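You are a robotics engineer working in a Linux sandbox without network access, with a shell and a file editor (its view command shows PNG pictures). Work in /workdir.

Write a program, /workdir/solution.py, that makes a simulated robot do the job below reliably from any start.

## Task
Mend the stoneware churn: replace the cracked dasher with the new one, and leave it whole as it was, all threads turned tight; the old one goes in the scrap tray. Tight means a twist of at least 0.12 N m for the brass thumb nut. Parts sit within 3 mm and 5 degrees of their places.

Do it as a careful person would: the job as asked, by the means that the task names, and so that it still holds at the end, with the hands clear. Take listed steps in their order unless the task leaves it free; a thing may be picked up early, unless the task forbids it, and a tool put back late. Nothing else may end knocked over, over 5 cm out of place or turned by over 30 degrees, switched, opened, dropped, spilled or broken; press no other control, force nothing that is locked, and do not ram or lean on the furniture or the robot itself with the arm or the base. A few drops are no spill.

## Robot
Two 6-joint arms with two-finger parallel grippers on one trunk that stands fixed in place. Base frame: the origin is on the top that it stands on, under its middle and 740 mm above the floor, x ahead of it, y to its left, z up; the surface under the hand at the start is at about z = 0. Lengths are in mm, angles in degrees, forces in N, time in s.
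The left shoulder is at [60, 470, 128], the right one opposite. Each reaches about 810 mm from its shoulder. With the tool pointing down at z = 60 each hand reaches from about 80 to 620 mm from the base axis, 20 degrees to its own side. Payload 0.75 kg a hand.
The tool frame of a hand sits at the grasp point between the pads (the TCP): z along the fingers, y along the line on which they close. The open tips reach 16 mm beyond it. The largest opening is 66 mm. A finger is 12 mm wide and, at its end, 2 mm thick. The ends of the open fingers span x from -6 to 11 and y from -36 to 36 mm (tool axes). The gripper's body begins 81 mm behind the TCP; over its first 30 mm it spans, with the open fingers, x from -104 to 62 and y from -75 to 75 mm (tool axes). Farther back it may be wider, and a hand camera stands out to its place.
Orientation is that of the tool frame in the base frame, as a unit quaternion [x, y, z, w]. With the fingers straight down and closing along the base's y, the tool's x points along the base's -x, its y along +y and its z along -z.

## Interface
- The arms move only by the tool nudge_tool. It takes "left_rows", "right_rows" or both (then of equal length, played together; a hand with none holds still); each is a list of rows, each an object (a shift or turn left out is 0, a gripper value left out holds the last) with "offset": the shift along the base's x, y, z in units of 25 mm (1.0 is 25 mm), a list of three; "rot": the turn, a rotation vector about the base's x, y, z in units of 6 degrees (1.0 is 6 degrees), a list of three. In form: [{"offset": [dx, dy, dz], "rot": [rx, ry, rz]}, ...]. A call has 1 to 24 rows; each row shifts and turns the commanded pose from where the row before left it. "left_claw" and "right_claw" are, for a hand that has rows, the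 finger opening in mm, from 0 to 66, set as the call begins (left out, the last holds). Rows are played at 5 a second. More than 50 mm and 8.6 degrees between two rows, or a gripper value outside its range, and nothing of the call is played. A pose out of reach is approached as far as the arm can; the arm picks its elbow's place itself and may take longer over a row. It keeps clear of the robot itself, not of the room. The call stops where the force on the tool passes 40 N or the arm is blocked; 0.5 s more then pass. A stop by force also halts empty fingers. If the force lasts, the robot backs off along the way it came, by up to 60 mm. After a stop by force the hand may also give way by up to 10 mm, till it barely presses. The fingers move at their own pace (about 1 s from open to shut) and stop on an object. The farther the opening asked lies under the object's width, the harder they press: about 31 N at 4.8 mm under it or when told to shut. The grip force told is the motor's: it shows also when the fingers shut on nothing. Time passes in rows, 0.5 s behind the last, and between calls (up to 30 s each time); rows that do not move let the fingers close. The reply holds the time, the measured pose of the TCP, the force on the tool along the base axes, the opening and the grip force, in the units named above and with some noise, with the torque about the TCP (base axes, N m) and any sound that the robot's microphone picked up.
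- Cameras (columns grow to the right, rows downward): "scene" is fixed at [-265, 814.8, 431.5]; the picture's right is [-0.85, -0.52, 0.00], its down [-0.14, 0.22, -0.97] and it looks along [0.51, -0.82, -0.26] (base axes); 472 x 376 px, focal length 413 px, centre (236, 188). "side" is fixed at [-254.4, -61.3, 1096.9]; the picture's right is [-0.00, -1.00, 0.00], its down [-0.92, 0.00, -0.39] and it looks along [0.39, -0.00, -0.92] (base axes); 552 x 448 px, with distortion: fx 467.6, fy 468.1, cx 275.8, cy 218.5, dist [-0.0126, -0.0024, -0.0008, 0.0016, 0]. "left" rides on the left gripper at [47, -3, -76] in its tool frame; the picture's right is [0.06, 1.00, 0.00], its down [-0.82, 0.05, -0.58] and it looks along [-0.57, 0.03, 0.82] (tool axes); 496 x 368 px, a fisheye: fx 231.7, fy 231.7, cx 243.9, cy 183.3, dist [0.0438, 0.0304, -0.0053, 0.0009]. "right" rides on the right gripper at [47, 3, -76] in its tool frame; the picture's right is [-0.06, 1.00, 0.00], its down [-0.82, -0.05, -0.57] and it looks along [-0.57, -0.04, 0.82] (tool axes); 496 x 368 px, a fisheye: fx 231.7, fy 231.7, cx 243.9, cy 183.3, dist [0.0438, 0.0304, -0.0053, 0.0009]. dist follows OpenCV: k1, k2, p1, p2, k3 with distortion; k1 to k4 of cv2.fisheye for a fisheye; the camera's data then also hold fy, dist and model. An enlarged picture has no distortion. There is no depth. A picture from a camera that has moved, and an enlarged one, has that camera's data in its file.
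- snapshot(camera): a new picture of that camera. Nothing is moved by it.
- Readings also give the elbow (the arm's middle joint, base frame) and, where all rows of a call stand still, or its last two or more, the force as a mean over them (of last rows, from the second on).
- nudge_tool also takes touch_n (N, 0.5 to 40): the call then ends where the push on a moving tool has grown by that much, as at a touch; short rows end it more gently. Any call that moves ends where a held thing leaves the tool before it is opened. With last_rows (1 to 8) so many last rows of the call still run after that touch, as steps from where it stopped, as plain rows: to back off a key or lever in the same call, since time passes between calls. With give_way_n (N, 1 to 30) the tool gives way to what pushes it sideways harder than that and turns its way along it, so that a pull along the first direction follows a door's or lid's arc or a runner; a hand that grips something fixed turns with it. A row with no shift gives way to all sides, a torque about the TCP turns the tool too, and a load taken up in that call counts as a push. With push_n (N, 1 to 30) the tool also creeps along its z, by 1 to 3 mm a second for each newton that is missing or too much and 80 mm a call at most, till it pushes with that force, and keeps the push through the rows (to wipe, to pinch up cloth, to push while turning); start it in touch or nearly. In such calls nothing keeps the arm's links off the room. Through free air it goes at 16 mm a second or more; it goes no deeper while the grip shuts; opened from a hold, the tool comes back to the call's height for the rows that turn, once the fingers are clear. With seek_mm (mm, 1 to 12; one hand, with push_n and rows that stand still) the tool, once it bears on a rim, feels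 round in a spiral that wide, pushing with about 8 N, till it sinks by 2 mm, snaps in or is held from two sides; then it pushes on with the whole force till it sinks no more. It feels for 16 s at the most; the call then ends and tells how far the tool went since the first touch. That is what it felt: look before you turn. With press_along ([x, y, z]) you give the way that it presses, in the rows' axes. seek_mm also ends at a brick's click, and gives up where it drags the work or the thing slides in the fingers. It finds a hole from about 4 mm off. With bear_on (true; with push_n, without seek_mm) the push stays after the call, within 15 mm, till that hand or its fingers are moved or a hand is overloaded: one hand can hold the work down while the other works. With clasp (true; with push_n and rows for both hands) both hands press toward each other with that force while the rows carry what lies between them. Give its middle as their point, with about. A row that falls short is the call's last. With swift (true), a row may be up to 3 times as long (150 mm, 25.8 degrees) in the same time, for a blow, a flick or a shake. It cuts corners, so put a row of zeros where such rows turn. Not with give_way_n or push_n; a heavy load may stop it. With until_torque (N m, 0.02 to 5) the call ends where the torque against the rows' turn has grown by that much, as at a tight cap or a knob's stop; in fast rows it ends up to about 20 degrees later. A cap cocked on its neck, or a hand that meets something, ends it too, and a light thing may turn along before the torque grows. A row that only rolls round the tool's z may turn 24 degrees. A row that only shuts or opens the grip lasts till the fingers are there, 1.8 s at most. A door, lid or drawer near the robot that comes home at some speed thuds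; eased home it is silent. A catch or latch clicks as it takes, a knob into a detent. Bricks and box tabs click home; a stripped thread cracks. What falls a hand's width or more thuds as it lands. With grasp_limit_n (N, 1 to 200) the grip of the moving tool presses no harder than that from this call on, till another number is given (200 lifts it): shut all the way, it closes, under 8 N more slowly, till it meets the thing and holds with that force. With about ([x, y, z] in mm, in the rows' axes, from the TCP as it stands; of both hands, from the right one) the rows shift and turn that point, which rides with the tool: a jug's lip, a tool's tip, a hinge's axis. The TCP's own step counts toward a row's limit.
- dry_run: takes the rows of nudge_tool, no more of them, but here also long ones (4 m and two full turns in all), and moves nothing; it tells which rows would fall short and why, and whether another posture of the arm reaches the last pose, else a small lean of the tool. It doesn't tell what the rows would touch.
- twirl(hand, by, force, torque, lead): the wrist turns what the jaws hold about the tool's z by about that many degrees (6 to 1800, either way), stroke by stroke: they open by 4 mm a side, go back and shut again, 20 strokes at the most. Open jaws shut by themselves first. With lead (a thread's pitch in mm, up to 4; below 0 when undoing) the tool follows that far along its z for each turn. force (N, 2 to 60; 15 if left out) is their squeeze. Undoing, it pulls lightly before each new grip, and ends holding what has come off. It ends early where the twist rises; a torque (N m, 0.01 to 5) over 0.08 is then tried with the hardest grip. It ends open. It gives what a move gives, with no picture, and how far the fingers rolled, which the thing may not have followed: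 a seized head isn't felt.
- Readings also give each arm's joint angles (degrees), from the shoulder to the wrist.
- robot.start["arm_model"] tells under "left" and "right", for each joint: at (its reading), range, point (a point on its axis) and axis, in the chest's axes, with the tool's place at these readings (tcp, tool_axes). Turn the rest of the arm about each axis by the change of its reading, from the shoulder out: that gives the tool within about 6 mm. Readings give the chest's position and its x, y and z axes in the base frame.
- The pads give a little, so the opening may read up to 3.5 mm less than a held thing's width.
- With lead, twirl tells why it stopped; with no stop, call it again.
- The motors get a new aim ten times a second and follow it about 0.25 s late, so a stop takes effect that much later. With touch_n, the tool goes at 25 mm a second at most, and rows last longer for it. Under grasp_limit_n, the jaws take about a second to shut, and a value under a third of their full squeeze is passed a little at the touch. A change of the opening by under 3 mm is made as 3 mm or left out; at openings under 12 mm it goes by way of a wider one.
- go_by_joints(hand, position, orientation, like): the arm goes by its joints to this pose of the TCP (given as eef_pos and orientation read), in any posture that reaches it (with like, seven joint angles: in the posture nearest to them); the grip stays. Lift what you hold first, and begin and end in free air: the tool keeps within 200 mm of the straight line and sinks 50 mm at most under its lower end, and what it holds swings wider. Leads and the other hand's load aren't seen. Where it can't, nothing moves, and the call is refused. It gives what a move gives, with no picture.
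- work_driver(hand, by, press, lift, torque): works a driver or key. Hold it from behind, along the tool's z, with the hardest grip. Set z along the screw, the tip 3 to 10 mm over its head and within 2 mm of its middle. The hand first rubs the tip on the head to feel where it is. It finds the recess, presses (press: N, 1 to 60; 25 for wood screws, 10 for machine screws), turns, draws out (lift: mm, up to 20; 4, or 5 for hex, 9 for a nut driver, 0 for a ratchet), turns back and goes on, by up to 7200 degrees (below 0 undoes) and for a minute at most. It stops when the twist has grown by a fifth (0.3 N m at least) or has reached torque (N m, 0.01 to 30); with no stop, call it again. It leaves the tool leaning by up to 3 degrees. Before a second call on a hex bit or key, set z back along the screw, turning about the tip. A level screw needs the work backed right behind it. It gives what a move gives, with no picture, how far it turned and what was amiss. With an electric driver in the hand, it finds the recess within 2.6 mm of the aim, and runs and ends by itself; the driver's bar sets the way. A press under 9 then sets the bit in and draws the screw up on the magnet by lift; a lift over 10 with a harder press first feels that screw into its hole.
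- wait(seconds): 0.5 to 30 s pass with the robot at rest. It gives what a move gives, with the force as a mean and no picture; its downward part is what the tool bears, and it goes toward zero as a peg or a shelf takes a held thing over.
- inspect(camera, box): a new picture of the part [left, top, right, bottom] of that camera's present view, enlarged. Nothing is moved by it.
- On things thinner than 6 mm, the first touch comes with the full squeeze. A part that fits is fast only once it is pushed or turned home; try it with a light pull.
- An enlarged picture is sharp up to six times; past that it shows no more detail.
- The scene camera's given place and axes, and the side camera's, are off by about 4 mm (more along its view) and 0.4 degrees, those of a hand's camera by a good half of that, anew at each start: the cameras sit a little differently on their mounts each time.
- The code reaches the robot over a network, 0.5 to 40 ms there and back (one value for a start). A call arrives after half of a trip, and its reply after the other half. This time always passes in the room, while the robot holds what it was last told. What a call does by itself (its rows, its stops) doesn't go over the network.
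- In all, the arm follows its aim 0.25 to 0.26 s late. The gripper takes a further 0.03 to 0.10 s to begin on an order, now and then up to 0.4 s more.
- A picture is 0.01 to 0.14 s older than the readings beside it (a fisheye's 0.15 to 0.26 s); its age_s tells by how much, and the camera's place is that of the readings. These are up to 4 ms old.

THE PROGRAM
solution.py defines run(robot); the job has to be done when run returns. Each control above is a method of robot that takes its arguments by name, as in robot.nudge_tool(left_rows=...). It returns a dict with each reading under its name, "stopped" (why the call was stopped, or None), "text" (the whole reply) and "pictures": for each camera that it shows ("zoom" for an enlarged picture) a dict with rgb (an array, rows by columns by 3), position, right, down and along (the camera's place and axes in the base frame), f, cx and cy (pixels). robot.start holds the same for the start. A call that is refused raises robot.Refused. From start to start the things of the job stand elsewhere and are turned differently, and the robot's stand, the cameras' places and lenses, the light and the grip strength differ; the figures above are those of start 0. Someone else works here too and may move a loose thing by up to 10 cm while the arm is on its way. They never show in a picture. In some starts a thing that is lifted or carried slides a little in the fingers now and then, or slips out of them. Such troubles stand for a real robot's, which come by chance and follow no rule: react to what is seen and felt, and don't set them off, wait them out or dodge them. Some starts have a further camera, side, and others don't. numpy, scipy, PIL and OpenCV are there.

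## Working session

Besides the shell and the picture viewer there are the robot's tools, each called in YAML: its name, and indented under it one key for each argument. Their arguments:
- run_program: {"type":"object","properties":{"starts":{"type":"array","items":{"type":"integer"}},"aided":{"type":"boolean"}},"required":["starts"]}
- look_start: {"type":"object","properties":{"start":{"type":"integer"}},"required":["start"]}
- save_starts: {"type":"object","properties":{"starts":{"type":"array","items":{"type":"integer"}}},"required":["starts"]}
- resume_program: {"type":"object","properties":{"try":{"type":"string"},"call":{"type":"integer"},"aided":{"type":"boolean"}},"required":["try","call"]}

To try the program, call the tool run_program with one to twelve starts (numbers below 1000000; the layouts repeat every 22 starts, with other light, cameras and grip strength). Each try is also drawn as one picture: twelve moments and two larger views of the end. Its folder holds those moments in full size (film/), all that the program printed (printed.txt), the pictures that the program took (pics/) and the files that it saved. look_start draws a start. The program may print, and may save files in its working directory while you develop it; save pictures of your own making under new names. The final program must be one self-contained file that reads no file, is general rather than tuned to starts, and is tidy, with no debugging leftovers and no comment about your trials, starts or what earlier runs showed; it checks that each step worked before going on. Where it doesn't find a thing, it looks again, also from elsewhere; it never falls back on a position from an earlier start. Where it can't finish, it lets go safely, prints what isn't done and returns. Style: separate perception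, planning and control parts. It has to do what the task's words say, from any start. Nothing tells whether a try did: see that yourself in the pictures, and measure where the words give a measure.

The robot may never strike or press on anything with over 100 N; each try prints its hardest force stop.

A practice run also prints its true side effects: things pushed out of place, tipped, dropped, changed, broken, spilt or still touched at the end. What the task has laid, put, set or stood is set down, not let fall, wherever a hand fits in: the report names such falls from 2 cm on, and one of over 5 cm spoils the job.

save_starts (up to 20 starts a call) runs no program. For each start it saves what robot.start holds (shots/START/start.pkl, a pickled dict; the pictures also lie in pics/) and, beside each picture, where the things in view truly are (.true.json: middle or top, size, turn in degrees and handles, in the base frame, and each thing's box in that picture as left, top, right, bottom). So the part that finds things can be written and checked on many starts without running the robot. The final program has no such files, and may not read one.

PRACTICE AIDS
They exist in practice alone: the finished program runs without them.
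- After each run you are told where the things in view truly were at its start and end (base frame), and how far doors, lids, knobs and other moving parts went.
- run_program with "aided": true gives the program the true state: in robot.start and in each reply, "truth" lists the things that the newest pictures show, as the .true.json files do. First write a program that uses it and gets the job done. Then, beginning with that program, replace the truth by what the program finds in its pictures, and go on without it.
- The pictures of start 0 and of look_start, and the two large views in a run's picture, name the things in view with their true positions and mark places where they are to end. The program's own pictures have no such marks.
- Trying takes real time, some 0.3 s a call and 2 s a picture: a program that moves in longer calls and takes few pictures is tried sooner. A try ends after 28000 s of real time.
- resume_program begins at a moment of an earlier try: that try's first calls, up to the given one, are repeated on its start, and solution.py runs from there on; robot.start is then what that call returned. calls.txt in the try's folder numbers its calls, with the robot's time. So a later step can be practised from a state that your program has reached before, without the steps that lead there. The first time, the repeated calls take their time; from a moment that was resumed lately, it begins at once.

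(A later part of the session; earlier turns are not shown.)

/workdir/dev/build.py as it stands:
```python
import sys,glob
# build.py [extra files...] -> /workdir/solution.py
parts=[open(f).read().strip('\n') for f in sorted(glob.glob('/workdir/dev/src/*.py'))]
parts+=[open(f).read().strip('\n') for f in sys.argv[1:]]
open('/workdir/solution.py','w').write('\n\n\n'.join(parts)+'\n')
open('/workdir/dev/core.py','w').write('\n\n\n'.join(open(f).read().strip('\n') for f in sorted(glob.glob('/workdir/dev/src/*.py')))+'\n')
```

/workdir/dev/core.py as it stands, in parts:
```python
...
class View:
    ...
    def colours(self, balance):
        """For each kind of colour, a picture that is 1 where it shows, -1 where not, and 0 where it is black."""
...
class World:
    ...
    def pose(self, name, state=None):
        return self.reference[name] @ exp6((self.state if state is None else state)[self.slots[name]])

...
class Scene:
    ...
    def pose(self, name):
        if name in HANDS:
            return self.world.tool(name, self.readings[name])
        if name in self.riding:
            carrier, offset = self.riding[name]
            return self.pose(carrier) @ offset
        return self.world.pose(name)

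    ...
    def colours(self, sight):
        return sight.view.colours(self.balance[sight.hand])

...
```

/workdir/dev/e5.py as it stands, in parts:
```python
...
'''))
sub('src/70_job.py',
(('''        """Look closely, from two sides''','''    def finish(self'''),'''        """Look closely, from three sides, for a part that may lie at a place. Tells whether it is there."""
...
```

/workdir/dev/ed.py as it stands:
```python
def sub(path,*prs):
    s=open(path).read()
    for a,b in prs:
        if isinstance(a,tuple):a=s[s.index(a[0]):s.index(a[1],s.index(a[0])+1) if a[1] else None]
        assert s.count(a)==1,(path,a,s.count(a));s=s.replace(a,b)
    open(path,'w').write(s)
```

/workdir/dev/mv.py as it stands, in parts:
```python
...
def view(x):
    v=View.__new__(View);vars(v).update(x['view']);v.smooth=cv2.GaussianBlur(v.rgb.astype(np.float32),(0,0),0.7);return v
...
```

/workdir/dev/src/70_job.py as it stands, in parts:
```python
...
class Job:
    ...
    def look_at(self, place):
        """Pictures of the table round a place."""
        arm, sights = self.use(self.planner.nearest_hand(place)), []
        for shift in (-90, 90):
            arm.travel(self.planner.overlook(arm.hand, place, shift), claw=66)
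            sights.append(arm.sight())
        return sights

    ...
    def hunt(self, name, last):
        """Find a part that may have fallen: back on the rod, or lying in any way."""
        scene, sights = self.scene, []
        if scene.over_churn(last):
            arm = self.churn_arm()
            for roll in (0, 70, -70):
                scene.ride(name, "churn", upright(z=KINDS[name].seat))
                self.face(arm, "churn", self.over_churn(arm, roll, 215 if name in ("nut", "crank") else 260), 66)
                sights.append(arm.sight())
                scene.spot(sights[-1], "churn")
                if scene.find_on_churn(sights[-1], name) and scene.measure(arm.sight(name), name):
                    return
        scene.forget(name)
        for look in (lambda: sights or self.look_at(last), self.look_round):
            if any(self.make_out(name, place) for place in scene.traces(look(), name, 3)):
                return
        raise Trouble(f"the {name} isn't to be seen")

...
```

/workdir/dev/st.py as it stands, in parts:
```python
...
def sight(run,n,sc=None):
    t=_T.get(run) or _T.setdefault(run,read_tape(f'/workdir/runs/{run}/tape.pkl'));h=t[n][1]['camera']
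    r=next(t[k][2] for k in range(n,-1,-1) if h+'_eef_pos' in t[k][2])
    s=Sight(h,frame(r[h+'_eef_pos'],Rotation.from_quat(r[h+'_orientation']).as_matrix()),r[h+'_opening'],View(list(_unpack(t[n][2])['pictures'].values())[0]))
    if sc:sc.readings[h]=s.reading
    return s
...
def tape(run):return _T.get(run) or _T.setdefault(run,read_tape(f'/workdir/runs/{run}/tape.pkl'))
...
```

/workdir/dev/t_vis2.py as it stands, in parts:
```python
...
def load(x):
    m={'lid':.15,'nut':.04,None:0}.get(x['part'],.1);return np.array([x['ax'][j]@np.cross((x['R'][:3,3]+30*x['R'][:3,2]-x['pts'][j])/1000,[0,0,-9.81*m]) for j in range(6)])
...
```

```bash
cd /workdir/dev; sed -n 276,390p src/40_scene.py; sed -n 1,25p src/50_plan.py
```

```text
        return True

    def likenesses(self, sight, name, doubt):
        """Some poses near the noted place of a part, turned in any way, at which it matches a picture."""
        kind, blockers, camera = KINDS[name], self.blockers(sight, name), self.camera(sight)
        pivot, level = frame(kind.middle), inv(camera) @ frame(apply(self.pose(name), kind.middle))
        guesses, fits = [level @ T @ inv(pivot) for T in attitudes(kind.tilts, kind.period)], []
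        for step in (1, 1, 0.5, 0):
            fits = leaders(fits + [sight.view.fit(kind.shape, T, doubt, blockers) for T in guesses], kind)
            changes = np.vstack([np.eye(6), -np.eye(6)]) * np.repeat((0.4 * kind.size, 16), 3) * step
            guesses = [fit.pose @ pivot @ exp6(change) @ inv(pivot) for fit in fits for change in changes]
        return [camera @ fit.pose for fit in fits]

    def find_fallen(self, sights, name):
        """Search some pictures for a part near its noted place, and note the pose that suits all of them."""
        kind = KINDS[name]
        spin = 1 if kind.period else 0.01
        wide = turning_about(kind.middle, covariance([0.2 * kind.size] * 3, 8, 8, 8 * spin))
        slack = turning_about(kind.middle, covariance([0.5] * 3, 1, 1, spin))
        views = [(sight.view, self.camera(sight), self.blockers(sight, name)) for sight in sights]

        def tried(T):
            doubt, fits = wide, []
            for view, camera, blockers in 3 * views:
                fits.append(view.fit(kind.shape, inv(camera) @ T, doubt, blockers))
                T, doubt = camera @ fits[-1].pose, fits[-1].doubt + slack
            match, seen = np.array([(fit.match, fit.seen) for fit in fits[-len(views):]]).T
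            return match @ seen / max(seen.sum(), 1.5), T

        options = [tried(T) for sight in sights for T in self.likenesses(sight, name, wide)]
        match, T = max(options, key=lambda option: option[0], default=(0, None))
        if match < 0.7:
            self.forget(name)
            return False
        self.lie(name, T, 3)
        for sight in sights:
            self.observe(sight, name)
        T = self.pose(name)
        if tilt_of(T) < 5 and abs(T[2, 3] - TRAY_FLOOR * self.in_tray(T)) < 6:
            self.stand(name, upright(*T[:2, 3], TRAY_FLOOR * self.in_tray(T), yaw_of(T)), 3)
        return True

    def find(self, sight, name):
        """Search a picture for a thing, wherever it stands, and note its pose."""
        fit = self.detect(sight, name)
        if fit is None:
            return False
        T = self.camera(sight) @ fit.pose
        if name in self.standing:
            T = nearest_turn(T, self.pose(name), KINDS[name].period)
        if name == "tray":   # its edges are too alike to tell its distance, or to learn the errors of the arm from it
            eye, middle = self.camera(sight)[:3, 3], apply(T, 25 * UP)
            middle = eye + (middle - eye) * (eye[2] - 25) / (eye[2] - middle[2])
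            self.stand(name, upright(*middle[:2], 0, yaw_of(T)), 5)
            return True
        place = upright(*T[:2, 3], TRAY_FLOOR * self.in_tray(T), yaw_of(T))
        if name not in self.standing or not self.world.learn(sight, name, fit):
            self.stand(name, place, 50)
            self.world.learn(sight, name, fit)
        return self.observe(sight, name)

    def spot(self, sight, name):
        """Look for a standing thing in a picture, first where it was."""
        return (name in self.standing and name != "tray" and self.observe(sight, name)
                or name not in self.fallen and self.find(sight, name))

    def in_tray(self, T):
        return "tray" in self.standing and norm((T - self.pose("tray"))[:2, 3]) < 45

    def over_churn(self, T):
        return norm((T - self.pose("churn"))[:2, 3]) < 80

    def height(self, name):
        """How far a part on the churn is above its seat."""
        return self.riding[name][1][2, 3] - KINDS[name].seat

    def seated(self, name, above=0.0):
        """Whether a part is on the rod, and no higher than this above its seat."""
        if self.carrier(name) != "churn":
            return False
        offset = self.riding[name][1]
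        return self.height(name) < above + 2.5 and norm(offset[:2, 3]) < 4.5 and tilt_of(offset) < 10


def attitudes(most_tilt, period, step=30):
    """Evenly spread turns of a body that looks the same after some turn about its axis."""
    return [upright(yaw=towards) @ frame(axes=turn((0, tilt, 0))) @ upright(yaw=spin)
            for tilt in range(0, most_tilt + 1, step) for spin in range(0, max(period, 1), step)
            for towards in np.linspace(0, 360, int(360 / step * np.sin(np.radians(tilt))) + 1, endpoint=False)]


def leaders(fits, kind, count=6):
    """The best fits of a thing that lie some way apart."""
    best, points = [], kind.shape.edges[::9, :3]
    for fit in sorted((fit for fit in fits if fit.seen > 0.4), key=lambda fit: -fit.match):
        gaps = [norm(apply(fit.pose, points) - apply(other.pose, points)).mean() for other in best]
        if len(best) < count and min(gaps, default=np.inf) > 0.25 * kind.size:
            best.append(fit)
    return best


def gather(layer, points):
    """For each cell of a map, the map's mean over some points round that cell."""
    cells = np.round(points[:, :2] / CELL).astype(int)
    half = np.abs(cells).max()
    kernel = np.zeros((2 * half + 1,) * 2, np.float32)
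    np.add.at(kernel, tuple((cells + half).T), 1 / len(points))
    return cv2.filter2D(layer, -1, kernel, borderType=cv2.BORDER_CONSTANT)
# ============================================================================
# Planning
# ============================================================================

FLIP = np.diag([1.0, -1.0, -1.0])
ANYTHING = "anything"   # the support of a fallen part


def hand_axes(heading, lean=0.0):
    """The axes of a tool with its camera towards the heading, leaning its back that way by the given angle."""
    return turn((0, 0, heading)) @ turn((0, lean, 0)) @ FLIP


def polar(link, T):
    """A tool pose as seen from the shoulder: bearing, radius, height, the roll and two leans."""
    span = T[:3, 3] - link.shoulder
    swing = bearing(span)
    angles = Rotation.from_matrix(turn((0, 0, -swing - 180)) @ T[:3, :3] @ FLIP).as_euler("ZYX", degrees=True)
    return np.r_[swing, norm(span[:2]), T[2, 3], angles]


def from_polar(link, p):
    axes = turn((0, 0, p[0] + 180)) @ Rotation.from_euler("ZYX", p[3:], degrees=True).as_matrix() @ FLIP
    return frame(np.r_[link.shoulder[:2] + ring(p[1], 1, p[0])[0], p[2]], axes)
```

```bash
cd /workdir/dev; python - <<'E'
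from ed import sub
sub('src/70_job.py',("""        for look in (lambda: sights or self.look_at(last), self.look_round):
""","""        for look in (lambda: sights + self.look_at(last), self.look_round):
"""))
E
cat dbg.py | head -120; cat /workdir/tools/l.py; python build.py dbg.py tape.py x_drop.py; printf 'go 84 3 0\n' > drop_queue.txt
```

```text
# ---- development logging ----
import pickle,traceback,functools,sys,time
WALL=open('wall.txt','w')
np.set_printoptions(precision=1,suppress=True,linewidth=250)
LOG=open('log.txt','w');DEPTH=[0];TRUTH={}
TN={'churn':'stoneware churn','tray':'scrap tray','new dasher':'new dasher','old dasher':'cracked dasher','lid':'wooden churn lid','crank':'red churn crank','nut':'brass thumb nut','leaflet':'leaflet'}
def log(*a): print(TAPE.n,'%.1f %.1f'%(time.time()%1e5,time.process_time()),a[0],file=WALL,flush=True);print('%4d'%TAPE.n,' '*DEPTH[0],*a,file=LOG,flush=True)
def fm(x):
    if isinstance(x,np.ndarray) and x.shape==(4,4):return '<%s|%.0f t%.1f>'%(x[:3,3],yaw_of(x),min(tilt_of(x),180-tilt_of(x)))
    if isinstance(x,Arm):return x.hand
    if callable(x):return getattr(x,'__name__','step')
    if isinstance(x,Sight):return 'sight'
    if isinstance(x,(list,tuple)):return '('+','.join(fm(y) for y in x[:4])+')'
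    if isinstance(x,float):return '%.2f'%x
    return str(x)
def tru(name):
    t=TRUTH.get(TN.get(name))
    return '' if not t else 'TRUE(%d) %s z%s yaw %s tilt %s'%(t['n'],t['centre'][:2],t['foot_top_z'],t['yaw'],t['tilt'])
def traced(cls,name):
    f=getattr(cls,name)
    @functools.wraps(f)
    def g(s,*a,**k):
        log('>',name,*[fm(x) for x in a]);DEPTH[0]+=1
        try:r=f(s,*a,**k)
        except Exception as e:
            DEPTH[0]-=1;log('!',name,repr(e));raise
        DEPTH[0]-=1
        if r is not None:log('<',name,fm(r))
        return r
    setattr(cls,name,g)
for n in list(vars(Job)):
    if not n.startswith('_') and callable(vars(Job)[n]) and not isinstance(vars(Job)[n],staticmethod) and n not in('use','churn_arm','spot','check','gauge','gauge_held','seat_pose','over_nut','arrived','rest','placing','target','feel','turn_nut'):traced(Job,n)
_note=Arm.note
def note(s,reply):
    _note(s,reply)
    for t in reply.get('truth') or []:
        if 'centre' in t:TRUTH[t['name']]={**t,'n':TAPE.n}
Arm.note=note
_play=Arm.play
def play(s,rows,claw=None,**o):
    r=_play(s,rows,claw,**o);fr=sys._getframe(1);chain=[]
    while fr and len(chain)<3:
        if fr.f_code.co_name not in('follow','move','g'):chain.append(fr.f_code.co_name)
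        fr=fr.f_back
    MSG[:]=['.',s.hand[0],chain[0],fm(s.pose),'F',np.round(s.force).astype(int),'Tz %.2f'%s.torque[2],'op %.1f'%s.opening,s.reply['stopped'] or '']
    if chain[0]!='step' or not r:log(*MSG)
    return r
MSG=[]
Arm.play=play
_step=Stroke.step
def step(st,goal,length,lean=.7):
    _step(st,goal,length,lean);log('.',MSG[1],'s%.1f'%length,MSG[3],MSG[5],'gap %.1f %s lag %.1f push %.0f'%(st.gap(goal),(st.miss(goal)-st.shift)[:2],st.lag,st.push),'aim %s'%-st.shift[:2] if st.shift.any() else '')
Stroke.step=step
def draw(view,items,blockers=(),sc=2):
    im=cv2.resize(view.rgb,None,fx=sc,fy=sc,interpolation=cv2.INTER_CUBIC)
    for shape,T in items:
        P,tg,w,_=view.visible(shape,T,blockers)
        if not len(P):continue
        uv,n=view.project(T,P,tg);off,st=view.edges_near(uv,n,2)
        for q,o,s in zip(uv,off,st):
            cv2.circle(im,tuple(np.round(((q+.5)*sc-.5)*8).astype(int)),12,(0,255,255) if abs(o)<1 and s>5 else (255,0,255),-1,cv2.LINE_AA,3)
    return im
FITS=[]
_fit=View.fit
def fit(s,*a,**k):
    r=_fit(s,*a,**k);FITS.append(r);return r
View.fit=fit
def watched(name):
    f=getattr(Scene,name)
    def g(s,sight,thing,*a):
        del FITS[:];old=s.pose(thing) if thing in s.names() else None
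        r=f(s,sight,thing,*a);b=FITS[-1] if name=='observe' else max(FITS,key=lambda x:x.match,default=Fit(0,0,0,0))
        known=thing in s.names()
        log('#',name,thing,r,'m %.2f s %.2f'%(b.match,b.seen),fm(s.pose(thing)) if known else '','d %s'%log6(inv(old)@s.pose(thing)) if old is not None else '','off '+fm(s.riding[thing][1]) if name=='measure' else '',tru(thing))
        if known and os.environ.get('DRAW'):
            im=draw(sight.view,[(s.shape(thing),s.relative(sight,thing))],s.blockers(sight,thing));cv2.putText(im,'%d %s %s %.2f'%(TAPE.n,name,thing,b.match),(5,28),0,1,(255,255,0),2)
            cv2.imwrite('f%04d_%s_%s.jpg'%(TAPE.n,name,thing.replace(' ','')),im[:,:,::-1])
        return r
    setattr(Scene,name,g)
for n in('observe','measure','find','find_on_churn'):watched(n)
_run0=run
def run(robot):
    try:_run0(robot)
    except Exception:
        log(traceback.format_exc());print(traceback.format_exc().strip().split('\n')[-1][-200:])
#!/usr/bin/env python
# l.py RUN from to [filter-regex] : compact log view
import sys,re,glob
run=glob.glob('/workdir/runs/'+sys.argv[1]+'*')[0];a=int(sys.argv[2]) if sys.argv[2:] else 0;b=int(sys.argv[3]) if sys.argv[3:] else 9999;f=sys.argv[4] if sys.argv[4:] else '.'
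for l in open(run+'/log.txt'):
    m=re.match(r' *(\d+) ',l)
    if not m or not a<=int(m[1])<=b or not re.search(f,l):continue
    l=re.sub(r' +',' ',l.strip()).replace('[ ','[').replace(' ]',']').replace('-0. ','0 ').replace('. ',' ').replace('.]',']').replace(' True','').replace('.0,',',').replace('.0]',']')
    if not sys.argv[5:]:l=re.sub(r'TRUE.*','',l)
    print(l[:230])
```

resume_program:
  try: "027_start47"
  call: 84
  aided: true

```text
start 47: the program ran to its end; ended at 187 s after 10 calls; force stops 0; side effects: none; picture: runs/059_start47/film.png
truly, at the start (base frame, mm): stoneware churn middle [216.0, 49.0, 77.0], turned -130.0 degrees; new dasher middle [81.0, -260.0, 56.0], turned 62.0 degrees; wooden churn lid middle [216.0, 49.0, 114.0], turned -130.0 degrees; red churn crank middle [199.0, 28.0, 149.0], turned -130.0 degrees; brass thumb nut middle [216.0, 49.0, 148.0], turned -130.0 degrees; crock scrap top [272.0, -216.0, 4.0], turned -77.0 degrees; scrap tray middle [272.0, -216.0, 18.0], turned -77.0 degrees; leaflet middle [495.0, 211.0, 133.0], turned -99.0 degrees
truly, at the end (base frame, mm): stoneware churn middle [216.0, 49.0, 77.0], turned -130.0 degrees; new dasher middle [81.0, -260.0, 56.0], turned 62.0 degrees; wooden churn lid middle [216.0, 49.0, 114.0], turned -130.0 degrees; red churn crank middle [199.0, 27.0, 149.0], turned -130.0 degrees; brass thumb nut middle [244.0, 58.0, 132.0], turned 92.0 degrees; cracked dasher middle [216.0, 49.0, 86.0], turned -129.0 degrees; crock scrap top [272.0, -216.0, 4.0], turned -77.0 degrees; scrap tray middle [272.0, -216.0, 18.0], turned -77.0 degrees; leaflet middle [495.0, 211.0, 133.0], turned -99.0 degrees
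Setback: the hand was stopped on its way.
KeyError: 'nut'
```

```bash
cd /workdir/runs/059_start47; tail -32 log.txt | cut -c1-200
```

```text
  File "solution.py", line 2087, in attempt
    self.recover(part)
    ~~~~~~~~~~~~^^^^^^
  File "solution.py", line 2221, in g
    try:r=f(s,*a,**k)
          ~^^^^^^^^^^
  File "solution.py", line 2098, in recover
    self.locate(name)
    ~~~~~~~~~~~^^^^^^
  File "solution.py", line 2221, in g
    try:r=f(s,*a,**k)
          ~^^^^^^^^^^
  File "solution.py", line 2127, in locate
    self.hunt(name, last)
    ~~~~~~~~~^^^^^^^^^^^^
  File "solution.py", line 2221, in g
    try:r=f(s,*a,**k)
          ~^^^^^^^^^^
  File "solution.py", line 2145, in hunt
    if scene.find_on_churn(sights[-1], name) and scene.measure(arm.sight(name), name):
       ~~~~~~~~~~~~~~~~~~~^^^^^^^^^^^^^^^^^^
  File "solution.py", line 2271, in g
    log('#',name,thing,r,'m %.2f s %.2f'%(b.match,b.seen),fm(s.pose(thing)) if known else '','d %s'%log6(inv(old)@s.pose(thing)) if old is not None else '','off '+fm(s.riding[thing][1]) if name=='meas
                                                                                                                  ~~~~~~^^^^^^^
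  File "solution.py", line 820, in pose
    return self.world.pose(name)
           ~~~~~~~~~~~~~~~^^^^^^
  File "solution.py", line 714, in pose
    return self.reference[name] @ exp6((self.state if state is None else state)[self.slots[name]])
           ~~~~~~~~~~~~~~^^^^^^
KeyError: 'nut'
```

```bash
cd /workdir/dev; python - <<'E'
from ed import sub
sub('dbg.py',("s.pose(thing)) if old is not None else ''","s.pose(thing)) if old is not None and known else ''"),("for n in('observe','measure','find','find_on_churn')","for n in('observe','measure','find','find_on_churn','find_fallen')"))
E
python build.py dbg.py tape.py x_drop.py; printf 'go 84 3 0 churn\n' > drop_queue.txt
```

```text
(no output)
```

resume_program:
  try: "027_start47"
  call: 84
  aided: true

```text
start 47: the program ran to its end; ended at 402 s after 132 calls; force stops 9, the hardest at 58 N; side effects: none; picture: runs/060_start47/film.png
truly, at the start (base frame, mm): stoneware churn middle [216.0, 49.0, 77.0], turned -130.0 degrees; new dasher middle [81.0, -260.0, 56.0], turned 62.0 degrees; wooden churn lid middle [216.0, 49.0, 114.0], turned -130.0 degrees; red churn crank middle [199.0, 28.0, 149.0], turned -130.0 degrees; brass thumb nut middle [216.0, 49.0, 148.0], turned -130.0 degrees; crock scrap top [272.0, -216.0, 4.0], turned -77.0 degrees; scrap tray middle [272.0, -216.0, 18.0], turned -77.0 degrees; leaflet middle [495.0, 211.0, 133.0], turned -99.0 degrees
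truly, at the end (base frame, mm): stoneware churn middle [216.0, 48.0, 77.0], turned -130.0 degrees; new dasher middle [81.0, -260.0, 56.0], turned 62.0 degrees; wooden churn lid middle [217.0, 48.0, 114.0], turned -133.0 degrees; red churn crank middle [198.0, 28.0, 149.0], turned -132.0 degrees; brass thumb nut middle [252.0, 189.0, 14.0], turned 170.0 degrees; cracked dasher middle [216.0, 48.0, 86.0], turned -132.0 degrees; crock scrap top [272.0, -216.0, 4.0], turned -77.0 degrees; leaflet middle [495.0, 211.0, 133.0], turned -99.0 degrees; scrap tray middle [272.0, -216.0, 18.0], turned -77.0 degrees
Setback: the hand was stopped on its way.
Setback: the hand was stopped on its way.
Setback: the hand was stopped on its way.
Setback: the hand was stopped on its way.
Setback: the hand was stopped on its way.
Setback: the hand was stopped on its way.
nut 3.0 0 FAILED 82
Setback: no hand can stand the nut up.
Setback: the hand was stopped on its way.
Setback: the hand was stopped on its way.
Setback: the hand was stopped on its way.
Setback: the hand was stopped on its way.
Setback: the hand was stopped on its way.
```

```bash
cd /workdir; python tools/l.py 060 0 60 . 1 | cut -c1-210 | head -150
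```

```text
0 X go nut 3.0 0
0 > attempt step nut
0 > bring nut table
0 > set_down left nut <[360 410 0]|-11 t0.0> None
2  l dropping <[221.1 47.2 198.1]|-97 t0.1> F [4 -11 3] Tz 0.01 op 25.5
2 X let go at <[221 47.4 176.8]|-132 t0.2> from churn [3.5 0.8 176.8]
3  l dropping <[228 54 199.3]|-101 t0.3> F [5 -13 4] Tz 0.04 op 37.4
4  l dropping <[228.1 54.5 199.4]|-101 t0.3> F [4 -9 2] Tz 0.02 op 0.0
4 ! set_down Trouble('the hand was stopped on its way')
4 ! bring Trouble('the hand was stopped on its way')
4 > recover nut
4 > withdraw left
5  l relax <[228.1 54.5 199.5]|-101 t0.3> F [2 -4 3] Tz -0.04 op 15.9
6  l s25.0 <[228.1 55.7 224.9]|-101 t0.3> [-4 9 -7] gap 44.6 [0 -1.1] lag 0.0 push -2
7  l s25.0 <[228.1 54.7 249.5]|-101 t0.7> [-5 13 -8] gap 20.0 [-0.2 0] lag 0.0 push -1
8  l s12.0 <[228.2 54.7 261.2]|-101 t0.7> [-5 14 -9] gap 8.3 [-0.3 0] lag 0.0 push -0
8 > locate nut
8 > hunt nut <[228.1 54.6 178.1]|-135 t0.4>
8 > over_churn left 0 215
8 > over left [217.5 46.5 215] 0
8 < over <[217.5 46.5 215]|110 t0.0>
8 < over_churn <[217.5 46.5 215]|110 t0.0>
8 > face left churn <[217.5 46.5 215]|110 t0.0> 66
9  l travel <[216.6 45.6 212.9]|111 t0.4> F [2 -5 4] Tz 0.05 op 65.5
10 # observe churn m 0.95 s 0.86 <[217.4 46.9 -0]|-130 t0.0> d [-0.2 -0.3 0 0 0 0.6] TRUE(9) [216, 49] z[0, 153] yaw -130.0 tilt 0
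10 # find_on_churn nut False m 0.64 s 1.00 TRUE(9) [264, 41] z[118, 130] yaw 63.0 tilt 180
10 > over_churn left 70 215
10 > over left [217.3 46.9 215] 70
10 < over <[217.3 46.9 215]|-180 t0.0>
10 < over_churn <[217.3 46.9 215]|-180 t0.0>
10 > face left churn <[217.3 46.9 215]|-180 t0.0> 66
11  l travel <[215.9 45.7 209.7]|180 t0.5> F [-3 3 -2] Tz -0.01 op 65.5
12 # observe churn m 0.89 s 0.81 <[217.5 46.8 -0]|-130 t0.0> d [0 0.1 0 0 0 -0] TRUE(11) [216, 49] z[0, 153] yaw -130.0 tilt 0
12 # find_on_churn nut False m 0.67 s 1.00 TRUE(11) [264, 41] z[118, 130] yaw 63.0 tilt 180
12 > over_churn left -70 215
12 > over left [217.4 46.8 215] -70
12 < over <[217.4 46.8 215]|40 t0.0>
12 < over_churn <[217.4 46.8 215]|40 t0.0>
12 > face left churn <[217.4 46.8 215]|40 t0.0> 66
13  l travel <[218.1 47.3 211]|41 t0.6> F [1 -3 0] Tz 0.01 op 65.5
14 # observe churn m 0.94 s 0.76 <[217.6 46.7 -0]|-130 t0.0> d [0 0.2 0 0 0 0.1] TRUE(13) [216, 49] z[0, 153] yaw -130.0 tilt 0
14 # find_on_churn nut False m 0.66 s 1.00 TRUE(13) [264, 41] z[118, 130] yaw 63.0 tilt 180
14 > look_at <[228.1 54.6 178.1]|-135 t0.4>
15  l travel <[129 60.2 313.1]|99 t0.2> F [0 5 -9] Tz 0.01 op 65.5
17  l travel <[295.4 123.8 312.4]|124 t0.2> F [4 -5 3] Tz -0.02 op 65.5
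18 < look_at (sight,sight)
18 > make_out nut <[265 40 115.6]|0 t0.0>
18 > over left [265 40 177.7] 80
18 < over <[265 40 177.7]|-165 t0.0>
18 > face left nut <[265 40 177.7]|-165 t0.0> 66
19  l travel <[265.8 40.2 175.7]|-165 t0.1> F [1 -3 5] Tz -0.04 op 65.5
20 # observe churn m 0.67 s 0.71 <[218 46.7 -0]|-131 t0.0> d [-0.2 0.4 0 0 0 -0.3] TRUE(19) [216, 49] z[0, 153] yaw -130.0 tilt 0
20 > over left [265 40 177.7] -80
20 < over <[265 40 177.7]|35 t0.0>
20 > face left nut <[265 40 177.7]|35 t0.0> 66
22  l travel <[261.1 40.1 174.7]|35 t0.7> F [-7 13 -6] Tz 0.03 op 65.5
23 # observe churn m 0.91 s 0.91 <[218 46.8 -0]|-130 t0.0> d [0 -0.1 0 0 0 0.2] TRUE(22) [216, 49] z[0, 153] yaw -130.0 tilt 0
23 > over left [265 40 177.7] 0
23 < over <[265 40 177.7]|115 t0.0>
23 > face left nut <[265 40 177.7]|115 t0.0> 66
24  l travel <[265 39.5 172.8]|115 t0.6> F [3 -6 5] Tz -0.03 op 65.5
25 # observe churn m 0.88 s 0.67 <[217.7 47.1 -0]|-130 t0.0> d [0 -0.4 0 0 0 -0] TRUE(24) [216, 49] z[0, 153] yaw -130.0 tilt 0
25 # observe nut m 0.96 s 1.00 <[265.7 38.5 118.5]|16 t1.0> d [0.1 -0.1 0.6 -0.2 0 -0] TRUE(24) [264, 41] z[118, 130] yaw 63.0 tilt 180
25 # observe nut m 0.88 s 1.00 <[265.7 38.6 118.3]|16 t1.1> d [0 0.1 -0.2 0.1 0.2 0] TRUE(24) [264, 41] z[118, 130] yaw 63.0 tilt 180
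25 # observe nut m 0.99 s 0.94 <[265.5 38.5 118.1]|16 t1.0> d [-0.2 0 -0.2 0.3 0 0] TRUE(24) [264, 41] z[118, 130] yaw 63.0 tilt 180
25 # find_fallen nut m 0.99 s 0.94 <[265.5 38.5 118.1]|16 t1.0> d [0.5 -1.5 2.4 -0.3 1 16] TRUE(24) [264, 41] z[118, 130] yaw 63.0 tilt 180
25 < make_out
25 > bring nut table
25 > take_hold left nut <[266.5 36.8 138.1]|115 t0.0>
26  l travel <[267.7 37.7 208]|115 t0.3> F [-6 14 -7] Tz -0.03 op 39.6
27 # observe nut m 0.97 s 1.00 <[265.5 38.4 118.1]|16 t1.0> d [0 -0.2 0 0.1 0 0] TRUE(26) [264, 41] z[118, 130] yaw 63.0 tilt 180
28  l s25.0 <[266.4 36 182.5]|115 t0.4> [8 -15 4] gap 44.4 [0.1 0.6] lag 0.0 push -1
29  l s25.0 <[265.9 36.7 159.3]|115 t0.5> [8 -15 4] gap 21.2 [0.5 -0] lag 0.0 push -2
30  l pause <[265.4 36.9 158.5]|115 t0.5> F [8 -14 4] Tz -0.04 op 39.6
31 # observe nut m 0.91 s 0.95 <[265.6 38.4 118]|16 t1.0> d [0.1 0 -0.1 0.1 0 0] TRUE(30) [264, 41] z[118, 130] yaw 63.0 tilt 180
32  l s12.3 <[266.9 36.5 150.3]|115 t1.0> [6 -11 3] gap 12.3 [-0.3 0.1] lag 4.1 push -2
33  l s7.4 <[266.2 35.7 143.1]|115 t1.1> [1 -2 4] gap 5.1 [0.4 0.9] lag 0.0 push -2
34  l s4.6 <[266 36.4 137.5]|115 t0.6> [2 -2 5] gap -0.4 [0.6 0.3] lag 0.0 push -1
35  l grip <[265.8 36.9 137.6]|115 t0.5> F [-3 6 1] Tz 0.00 op 25.5
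35 > lift left nut
36  l s4.0 <[265.6 37.4 139.6]|115 t0.2> [-4 6 -6] gap 43.0 [0.2 -0.5] lag 2.0 push -3
37  l s4.0 <[265.6 37.1 144]|116 t0.2> [-4 7 -6] gap 38.6 [0.2 -0.2] lag 0.0 push -2
38  l s22.0 <[265.6 37.6 162.2]|115 t0.2> [-1 1 -7] gap 40.4 [0.2 -0.7] lag 3.7 push -2
39  l s22.0 <[265.4 37.1 184]|116 t0.3> [-1 1 -7] gap 18.6 [0.4 -0.3] lag 0.0 push -2
40  l pause <[265.9 37.2 186.1]|116 t0.4> F [-1 0 -7] Tz 0.01 op 25.5
41 # measure nut m 0.95 s 0.71 <[265.3 38.8 166.7]|16 t0.3> d [-0.4 0.1 0.2 0.2 -1.2 -0] off <[1.8 0.2 19.4]|99 t0.7> TRUE(40) [263, 41] z[167, 179] yaw 63.0 tilt 180
41 > set_down left nut <[240 250 0]|0 t0.0> None
42  l travel <[250.6 219.8 185.1]|166 t0.8> F [0 -1 0] Tz 0.00 op 0.0 stopped in row 8 (left hand): the held thing left the tool; the commanded pose is now the measured one
42 ! set_down Trouble('the hand was stopped on its way')
42 ! bring Trouble('the hand was stopped on its way')
42 > recover nut
42 > withdraw left
44  l relax <[250.6 219.9 185]|166 t0.8> F [1 -1 3] Tz 0.02 op 15.9
45  l s25.0 <[249.6 221.6 206.2]|166 t0.1> [1 1 -6] gap 48.8 [0.9 -1.5] lag 3.8 push -3
46  l s25.0 <[250.6 220.3 231.4]|166 t0.6> [0 0 -7] gap 23.6 [-0.3 0.1] lag 0.0 push -2
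47  l s14.2 <[250.4 220.2 246]|166 t0.7> [0 2 -6] gap 9.0 [-0.3 0.3] lag 0.0 push -3
47 > locate nut
47 > hunt nut <[249.1 220.2 165.7]|66 t0.1>
47 > look_at <[249.1 220.2 165.7]|66 t0.1>
48  l travel <[151.1 202.3 307.7]|109 t0.3> F [1 0 -7] Tz 0.05 op 65.9
50  l travel <[291.8 309.1 310.7]|145 t0.0> F [2 -2 -2] Tz 0.04 op 65.9
51 < look_at (sight,sight)
51 > make_out nut <[260 105 -2.4]|0 t0.0>
51 > over left [260 105 59.7] 80
51 < over <[260 105 59.7]|-161 t0.0>
51 > face left nut <[260 105 59.7]|-161 t0.0> 66
52  l travel <[260.2 104.2 132.8]|-162 t3.0> F [-4 8 -3] Tz 0.02 op 65.9 stopped in row 17 (left hand): the force on the tool passed its limit at 58 N (the readings are from after the stop); the commanded pose 
52 ! face Trouble('the hand was stopped on its way')
52 ! make_out Trouble('the hand was stopped on its way')
52 ! hunt Trouble('the hand was stopped on its way')
52 ! locate Trouble('the hand was stopped on its way')
52 ! recover Trouble('the hand was stopped on its way')
52 > recover nut
52 > withdraw left
54  l relax <[260.1 104.4 133.1]|-162 t3.0> F [-1 4 -2] Tz 0.01 op 62.9
55  l s25.0 <[259.1 106.4 155.6]|-162 t2.3> [-1 0 -6] gap 47.5 [0.5 -0.9] lag 0.0 push -3
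56  l s25.0 <[259 107.4 180]|-162 t2.4> [-1 0 -7] gap 23.0 [-0.1 -0.8] lag 0.0 push -2
57  l s13.8 <[258.9 107.7 194.1]|-162 t2.4> [0 0 -7] gap 8.9 [-0.3 -0.5] lag 0.0 push -2
57 > locate nut
57 > hunt nut <[249.1 220.2 165.7]|66 t0.1>
57 > look_at <[249.1 220.2 165.7]|66 t0.1>
58  l travel <[152 202.1 308.1]|109 t0.2> F [2 -2 -5] Tz 0.02 op 65.9
60  l travel <[291.9 308.6 311.7]|145 t0.4> F [6 -4 4] Tz -0.02 op 65.9
```

```bash
cd /workdir/dev; cat t_m.py; cat st.py; ls ../runs/060_start47/pics | head -40; grep -n "def colours" -A22 src/20_shapes.py
```

```text
import sys,glob
from st import *
def pics(run):
    t=tape(run);return [k for k in range(len(t)) if t[k][0] in('snapshot','inspect') and t[k][1]['camera'] in HANDS]
if __name__=='__main__':
    rows=[]
    for r in sys.argv[1].split(','):
        run=glob.glob(f'/workdir/runs/{r}*')[0].split('/')[-1];P=pics(run)
        rows.append([sight(run,P[int(i)]).view.rgb for i in sys.argv[2].split(',')])
    ims=[i for r in rows for i in r];w=int(sys.argv[3]) if sys.argv[3:] else 3
    ims+=[0*ims[0]]*(-len(ims)%w)
    cv2.imwrite('/workdir/view/a.png',np.vstack([np.hstack(ims[k:k+w]) for k in range(0,len(ims),w)])[:,:,::-1])
# state(run, n): the scene after call n of a run (replayed with its own code, cached), loaded into the present core; sight(run, n)
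import os,subprocess,pickle,rp
from data import *
from ba2 import draw
from tape_lib import _unpack
def state(run,n):
    p=f'/tmp/state_{run}_{n}.pkl'
    if not os.path.exists(p):
        subprocess.run(['python','/workdir/dev/rp.py',run,str(n)],stdout=subprocess.DEVNULL);os.rename('/tmp/state.pkl',p)
    sc,pl=rp.restore(run,p);sc.riding.pop('stud',None);return sc,pl
_T={}
def sight(run,n,sc=None):
    t=_T.get(run) or _T.setdefault(run,read_tape(f'/workdir/runs/{run}/tape.pkl'));h=t[n][1]['camera']
    r=next(t[k][2] for k in range(n,-1,-1) if h+'_eef_pos' in t[k][2])
    s=Sight(h,frame(r[h+'_eef_pos'],Rotation.from_quat(r[h+'_orientation']).as_matrix()),r[h+'_opening'],View(list(_unpack(t[n][2])['pictures'].values())[0]))
    if sc:sc.readings[h]=s.reading
    return s
def fm(x):return '<%s|%.0f t%.1f>'%(x[:3,3],yaw_of(x),min(tilt_of(x),180-tilt_of(x)))
_S={}
def tape(run):return _T.get(run) or _T.setdefault(run,read_tape(f'/workdir/runs/{run}/tape.pkl'))
def after(run,n):
    "the scene once call n has been digested"
    import core,copy
    S=_S.get(run) or _S.setdefault(run,pickle.load(open(f'/workdir/dev/states/{run}.pkl','rb')));d=copy.deepcopy(S[n])
    w=core.World(tape(run)[0][2]);vars(w).update(d['world']);sc=core.Scene(w);vars(sc).update(d['scene']);vars(sc).update(S['maps']);return sc
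def truth(run,n):
    out={}
    for k in range(n+1):
        for t in tape(run)[k][2].get('truth') or []:out[t['name']]=t
    return out
107_zoom.json
107_zoom.png
118_left.json
118_left.png
121_left.json
121_left.png
123_left.json
123_left.png
125_left.json
125_left.png
128_left.json
128_left.png
130_left.json
130_left.png
134_left.json
134_left.png
136_left.json
136_left.png
139_left.json
139_left.png
143_left.json
143_left.png
153_zoom.json
153_zoom.png
162_left.json
162_left.png
164_left.json
164_left.png
173_left.json
173_left.png
175_left.json
175_left.png
184_left.json
184_left.png
186_left.json
186_left.png
195_left.json
195_left.png
197_left.json
197_left.png
232:    def colours(self, balance):
233-        """For each kind of colour, a picture that is 1 where it shows, -1 where not, and 0 where it is black."""
234-        hue, saturation, value = cv2.split(cv2.cvtColor(np.float32(self.smooth * balance / 255), cv2.COLOR_RGB2HSV))
235-        green = (68 < hue) & (hue < 150) & (saturation > 0.25)
236-        masks = {"green": green, "not green": ~green, "grey": saturation <= 0.25,
237-                 "wood": (12 < hue) & (hue < 62) & (saturation > 0.33),
238-                 "brass": (24 < hue) & (hue < 62) & (saturation > 0.88),
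239-                 "red": (np.abs(wrap(hue)) < 16) & (saturation > 0.5)}
240-        return {name: np.float32((2 * mask - 1) * (value > 0.1)) for name, mask in masks.items()}
241-
242-    def best_shift(self, pixels, normals, weights, reach):
243-        """The shift of a whole outline that brings most of it onto edges."""
244-        steps = np.linspace(-reach, reach, 2 * min(int(reach), 14) + 1)
245-        shifts = np.stack(np.meshgrid(steps, steps), -1).reshape(-1, 1, 2)
246-        sides = [cv2.remap(self.smooth, np.float32(pixels + shifts + k * normals), None, cv2.INTER_LINEAR,
247-                           borderMode=cv2.BORDER_REPLICATE) for k in (-1, 1)]
248-        scores = np.sqrt(np.minimum(norm(sides[0] - sides[1]), 80)) @ weights
249-        return shifts[(scores * (1 - 0.15 * norm(shifts[:, 0]) / reach)).argmax(), 0]
250-
251-    def fit(self, shape, guess, doubt, blockers=()):
252-        """Fit a shape, starting at a guessed pose with the covariance doubt."""
253-        def slopes(T, points, normals):
254-            moved = self.pixels(np.array([apply(T @ step, points) for step in SMALL_STEPS]))
```

```bash
cd /workdir/dev; export OMP_NUM_THREADS=1 OPENBLAS_NUM_THREADS=1; cat > t_tr.py <<'E'
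from st import *
import sys
run='060_start47';t=tape(run)
ims=[]
for n in (49,51):
    s=sight(run,n);ims.append(s.view.rgb)
S=pickle.load(open('states/027_start47.pkl','rb'));bal=S['maps']['balance']['left']
ms=[]
for n in (49,51):
    s=sight(run,n);m=s.view.colours(bal)['brass'];ms.append(np.uint8(np.dstack([np.maximum(m,0)*255]*3)))
cv2.imwrite('/workdir/view/a.png',np.vstack([np.hstack(ims),np.hstack(ms)])[:,:,::-1])
E
python t_tr.py
```

```text
Traceback (most recent call last):
  File "/workdir/dev/t_tr.py", line 7, in <module>
    S=pickle.load(open('states/027_start47.pkl','rb'));bal=S['maps']['balance']['left']
                                                           ~~~~~~~~~^^^^^^^^^^^
KeyError: 'balance'
```

View /workdir/view/a.png

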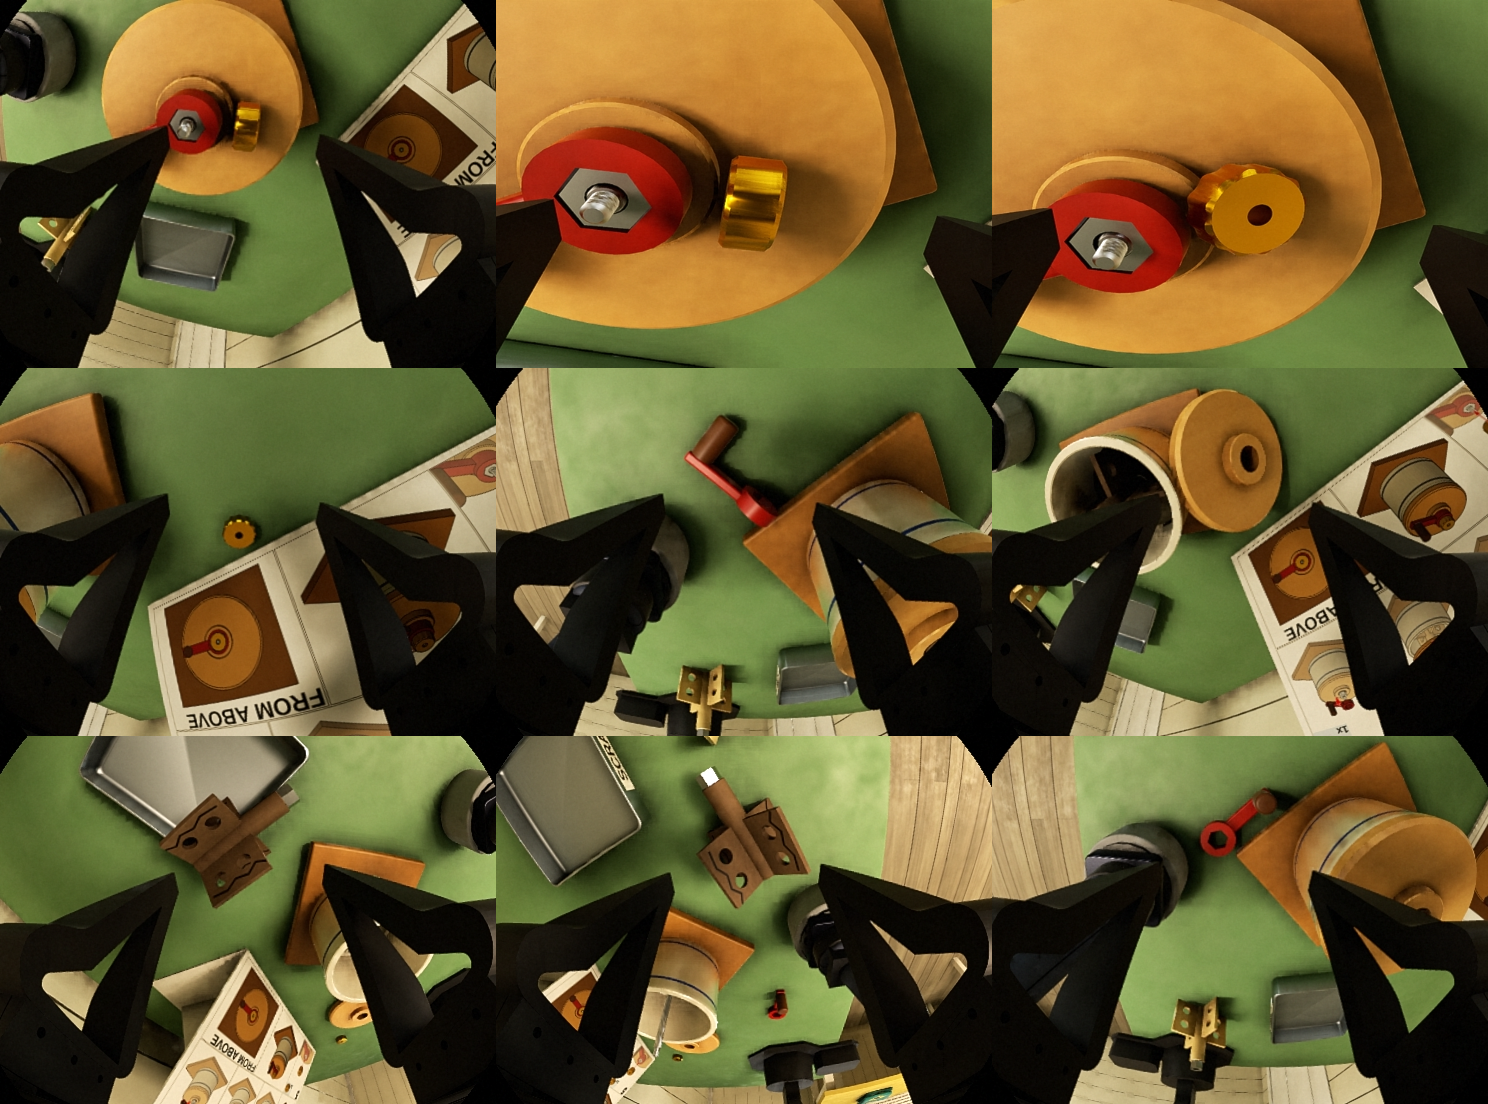

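```bash
cd /workdir/dev; export OMP_NUM_THREADS=1 OPENBLAS_NUM_THREADS=1; sed -i "s/bal=S\['maps'\]\['balance'\]/bal=S[84]['scene']['balance']/" t_tr.py; python t_tr.py
```

```text
(no output)
```

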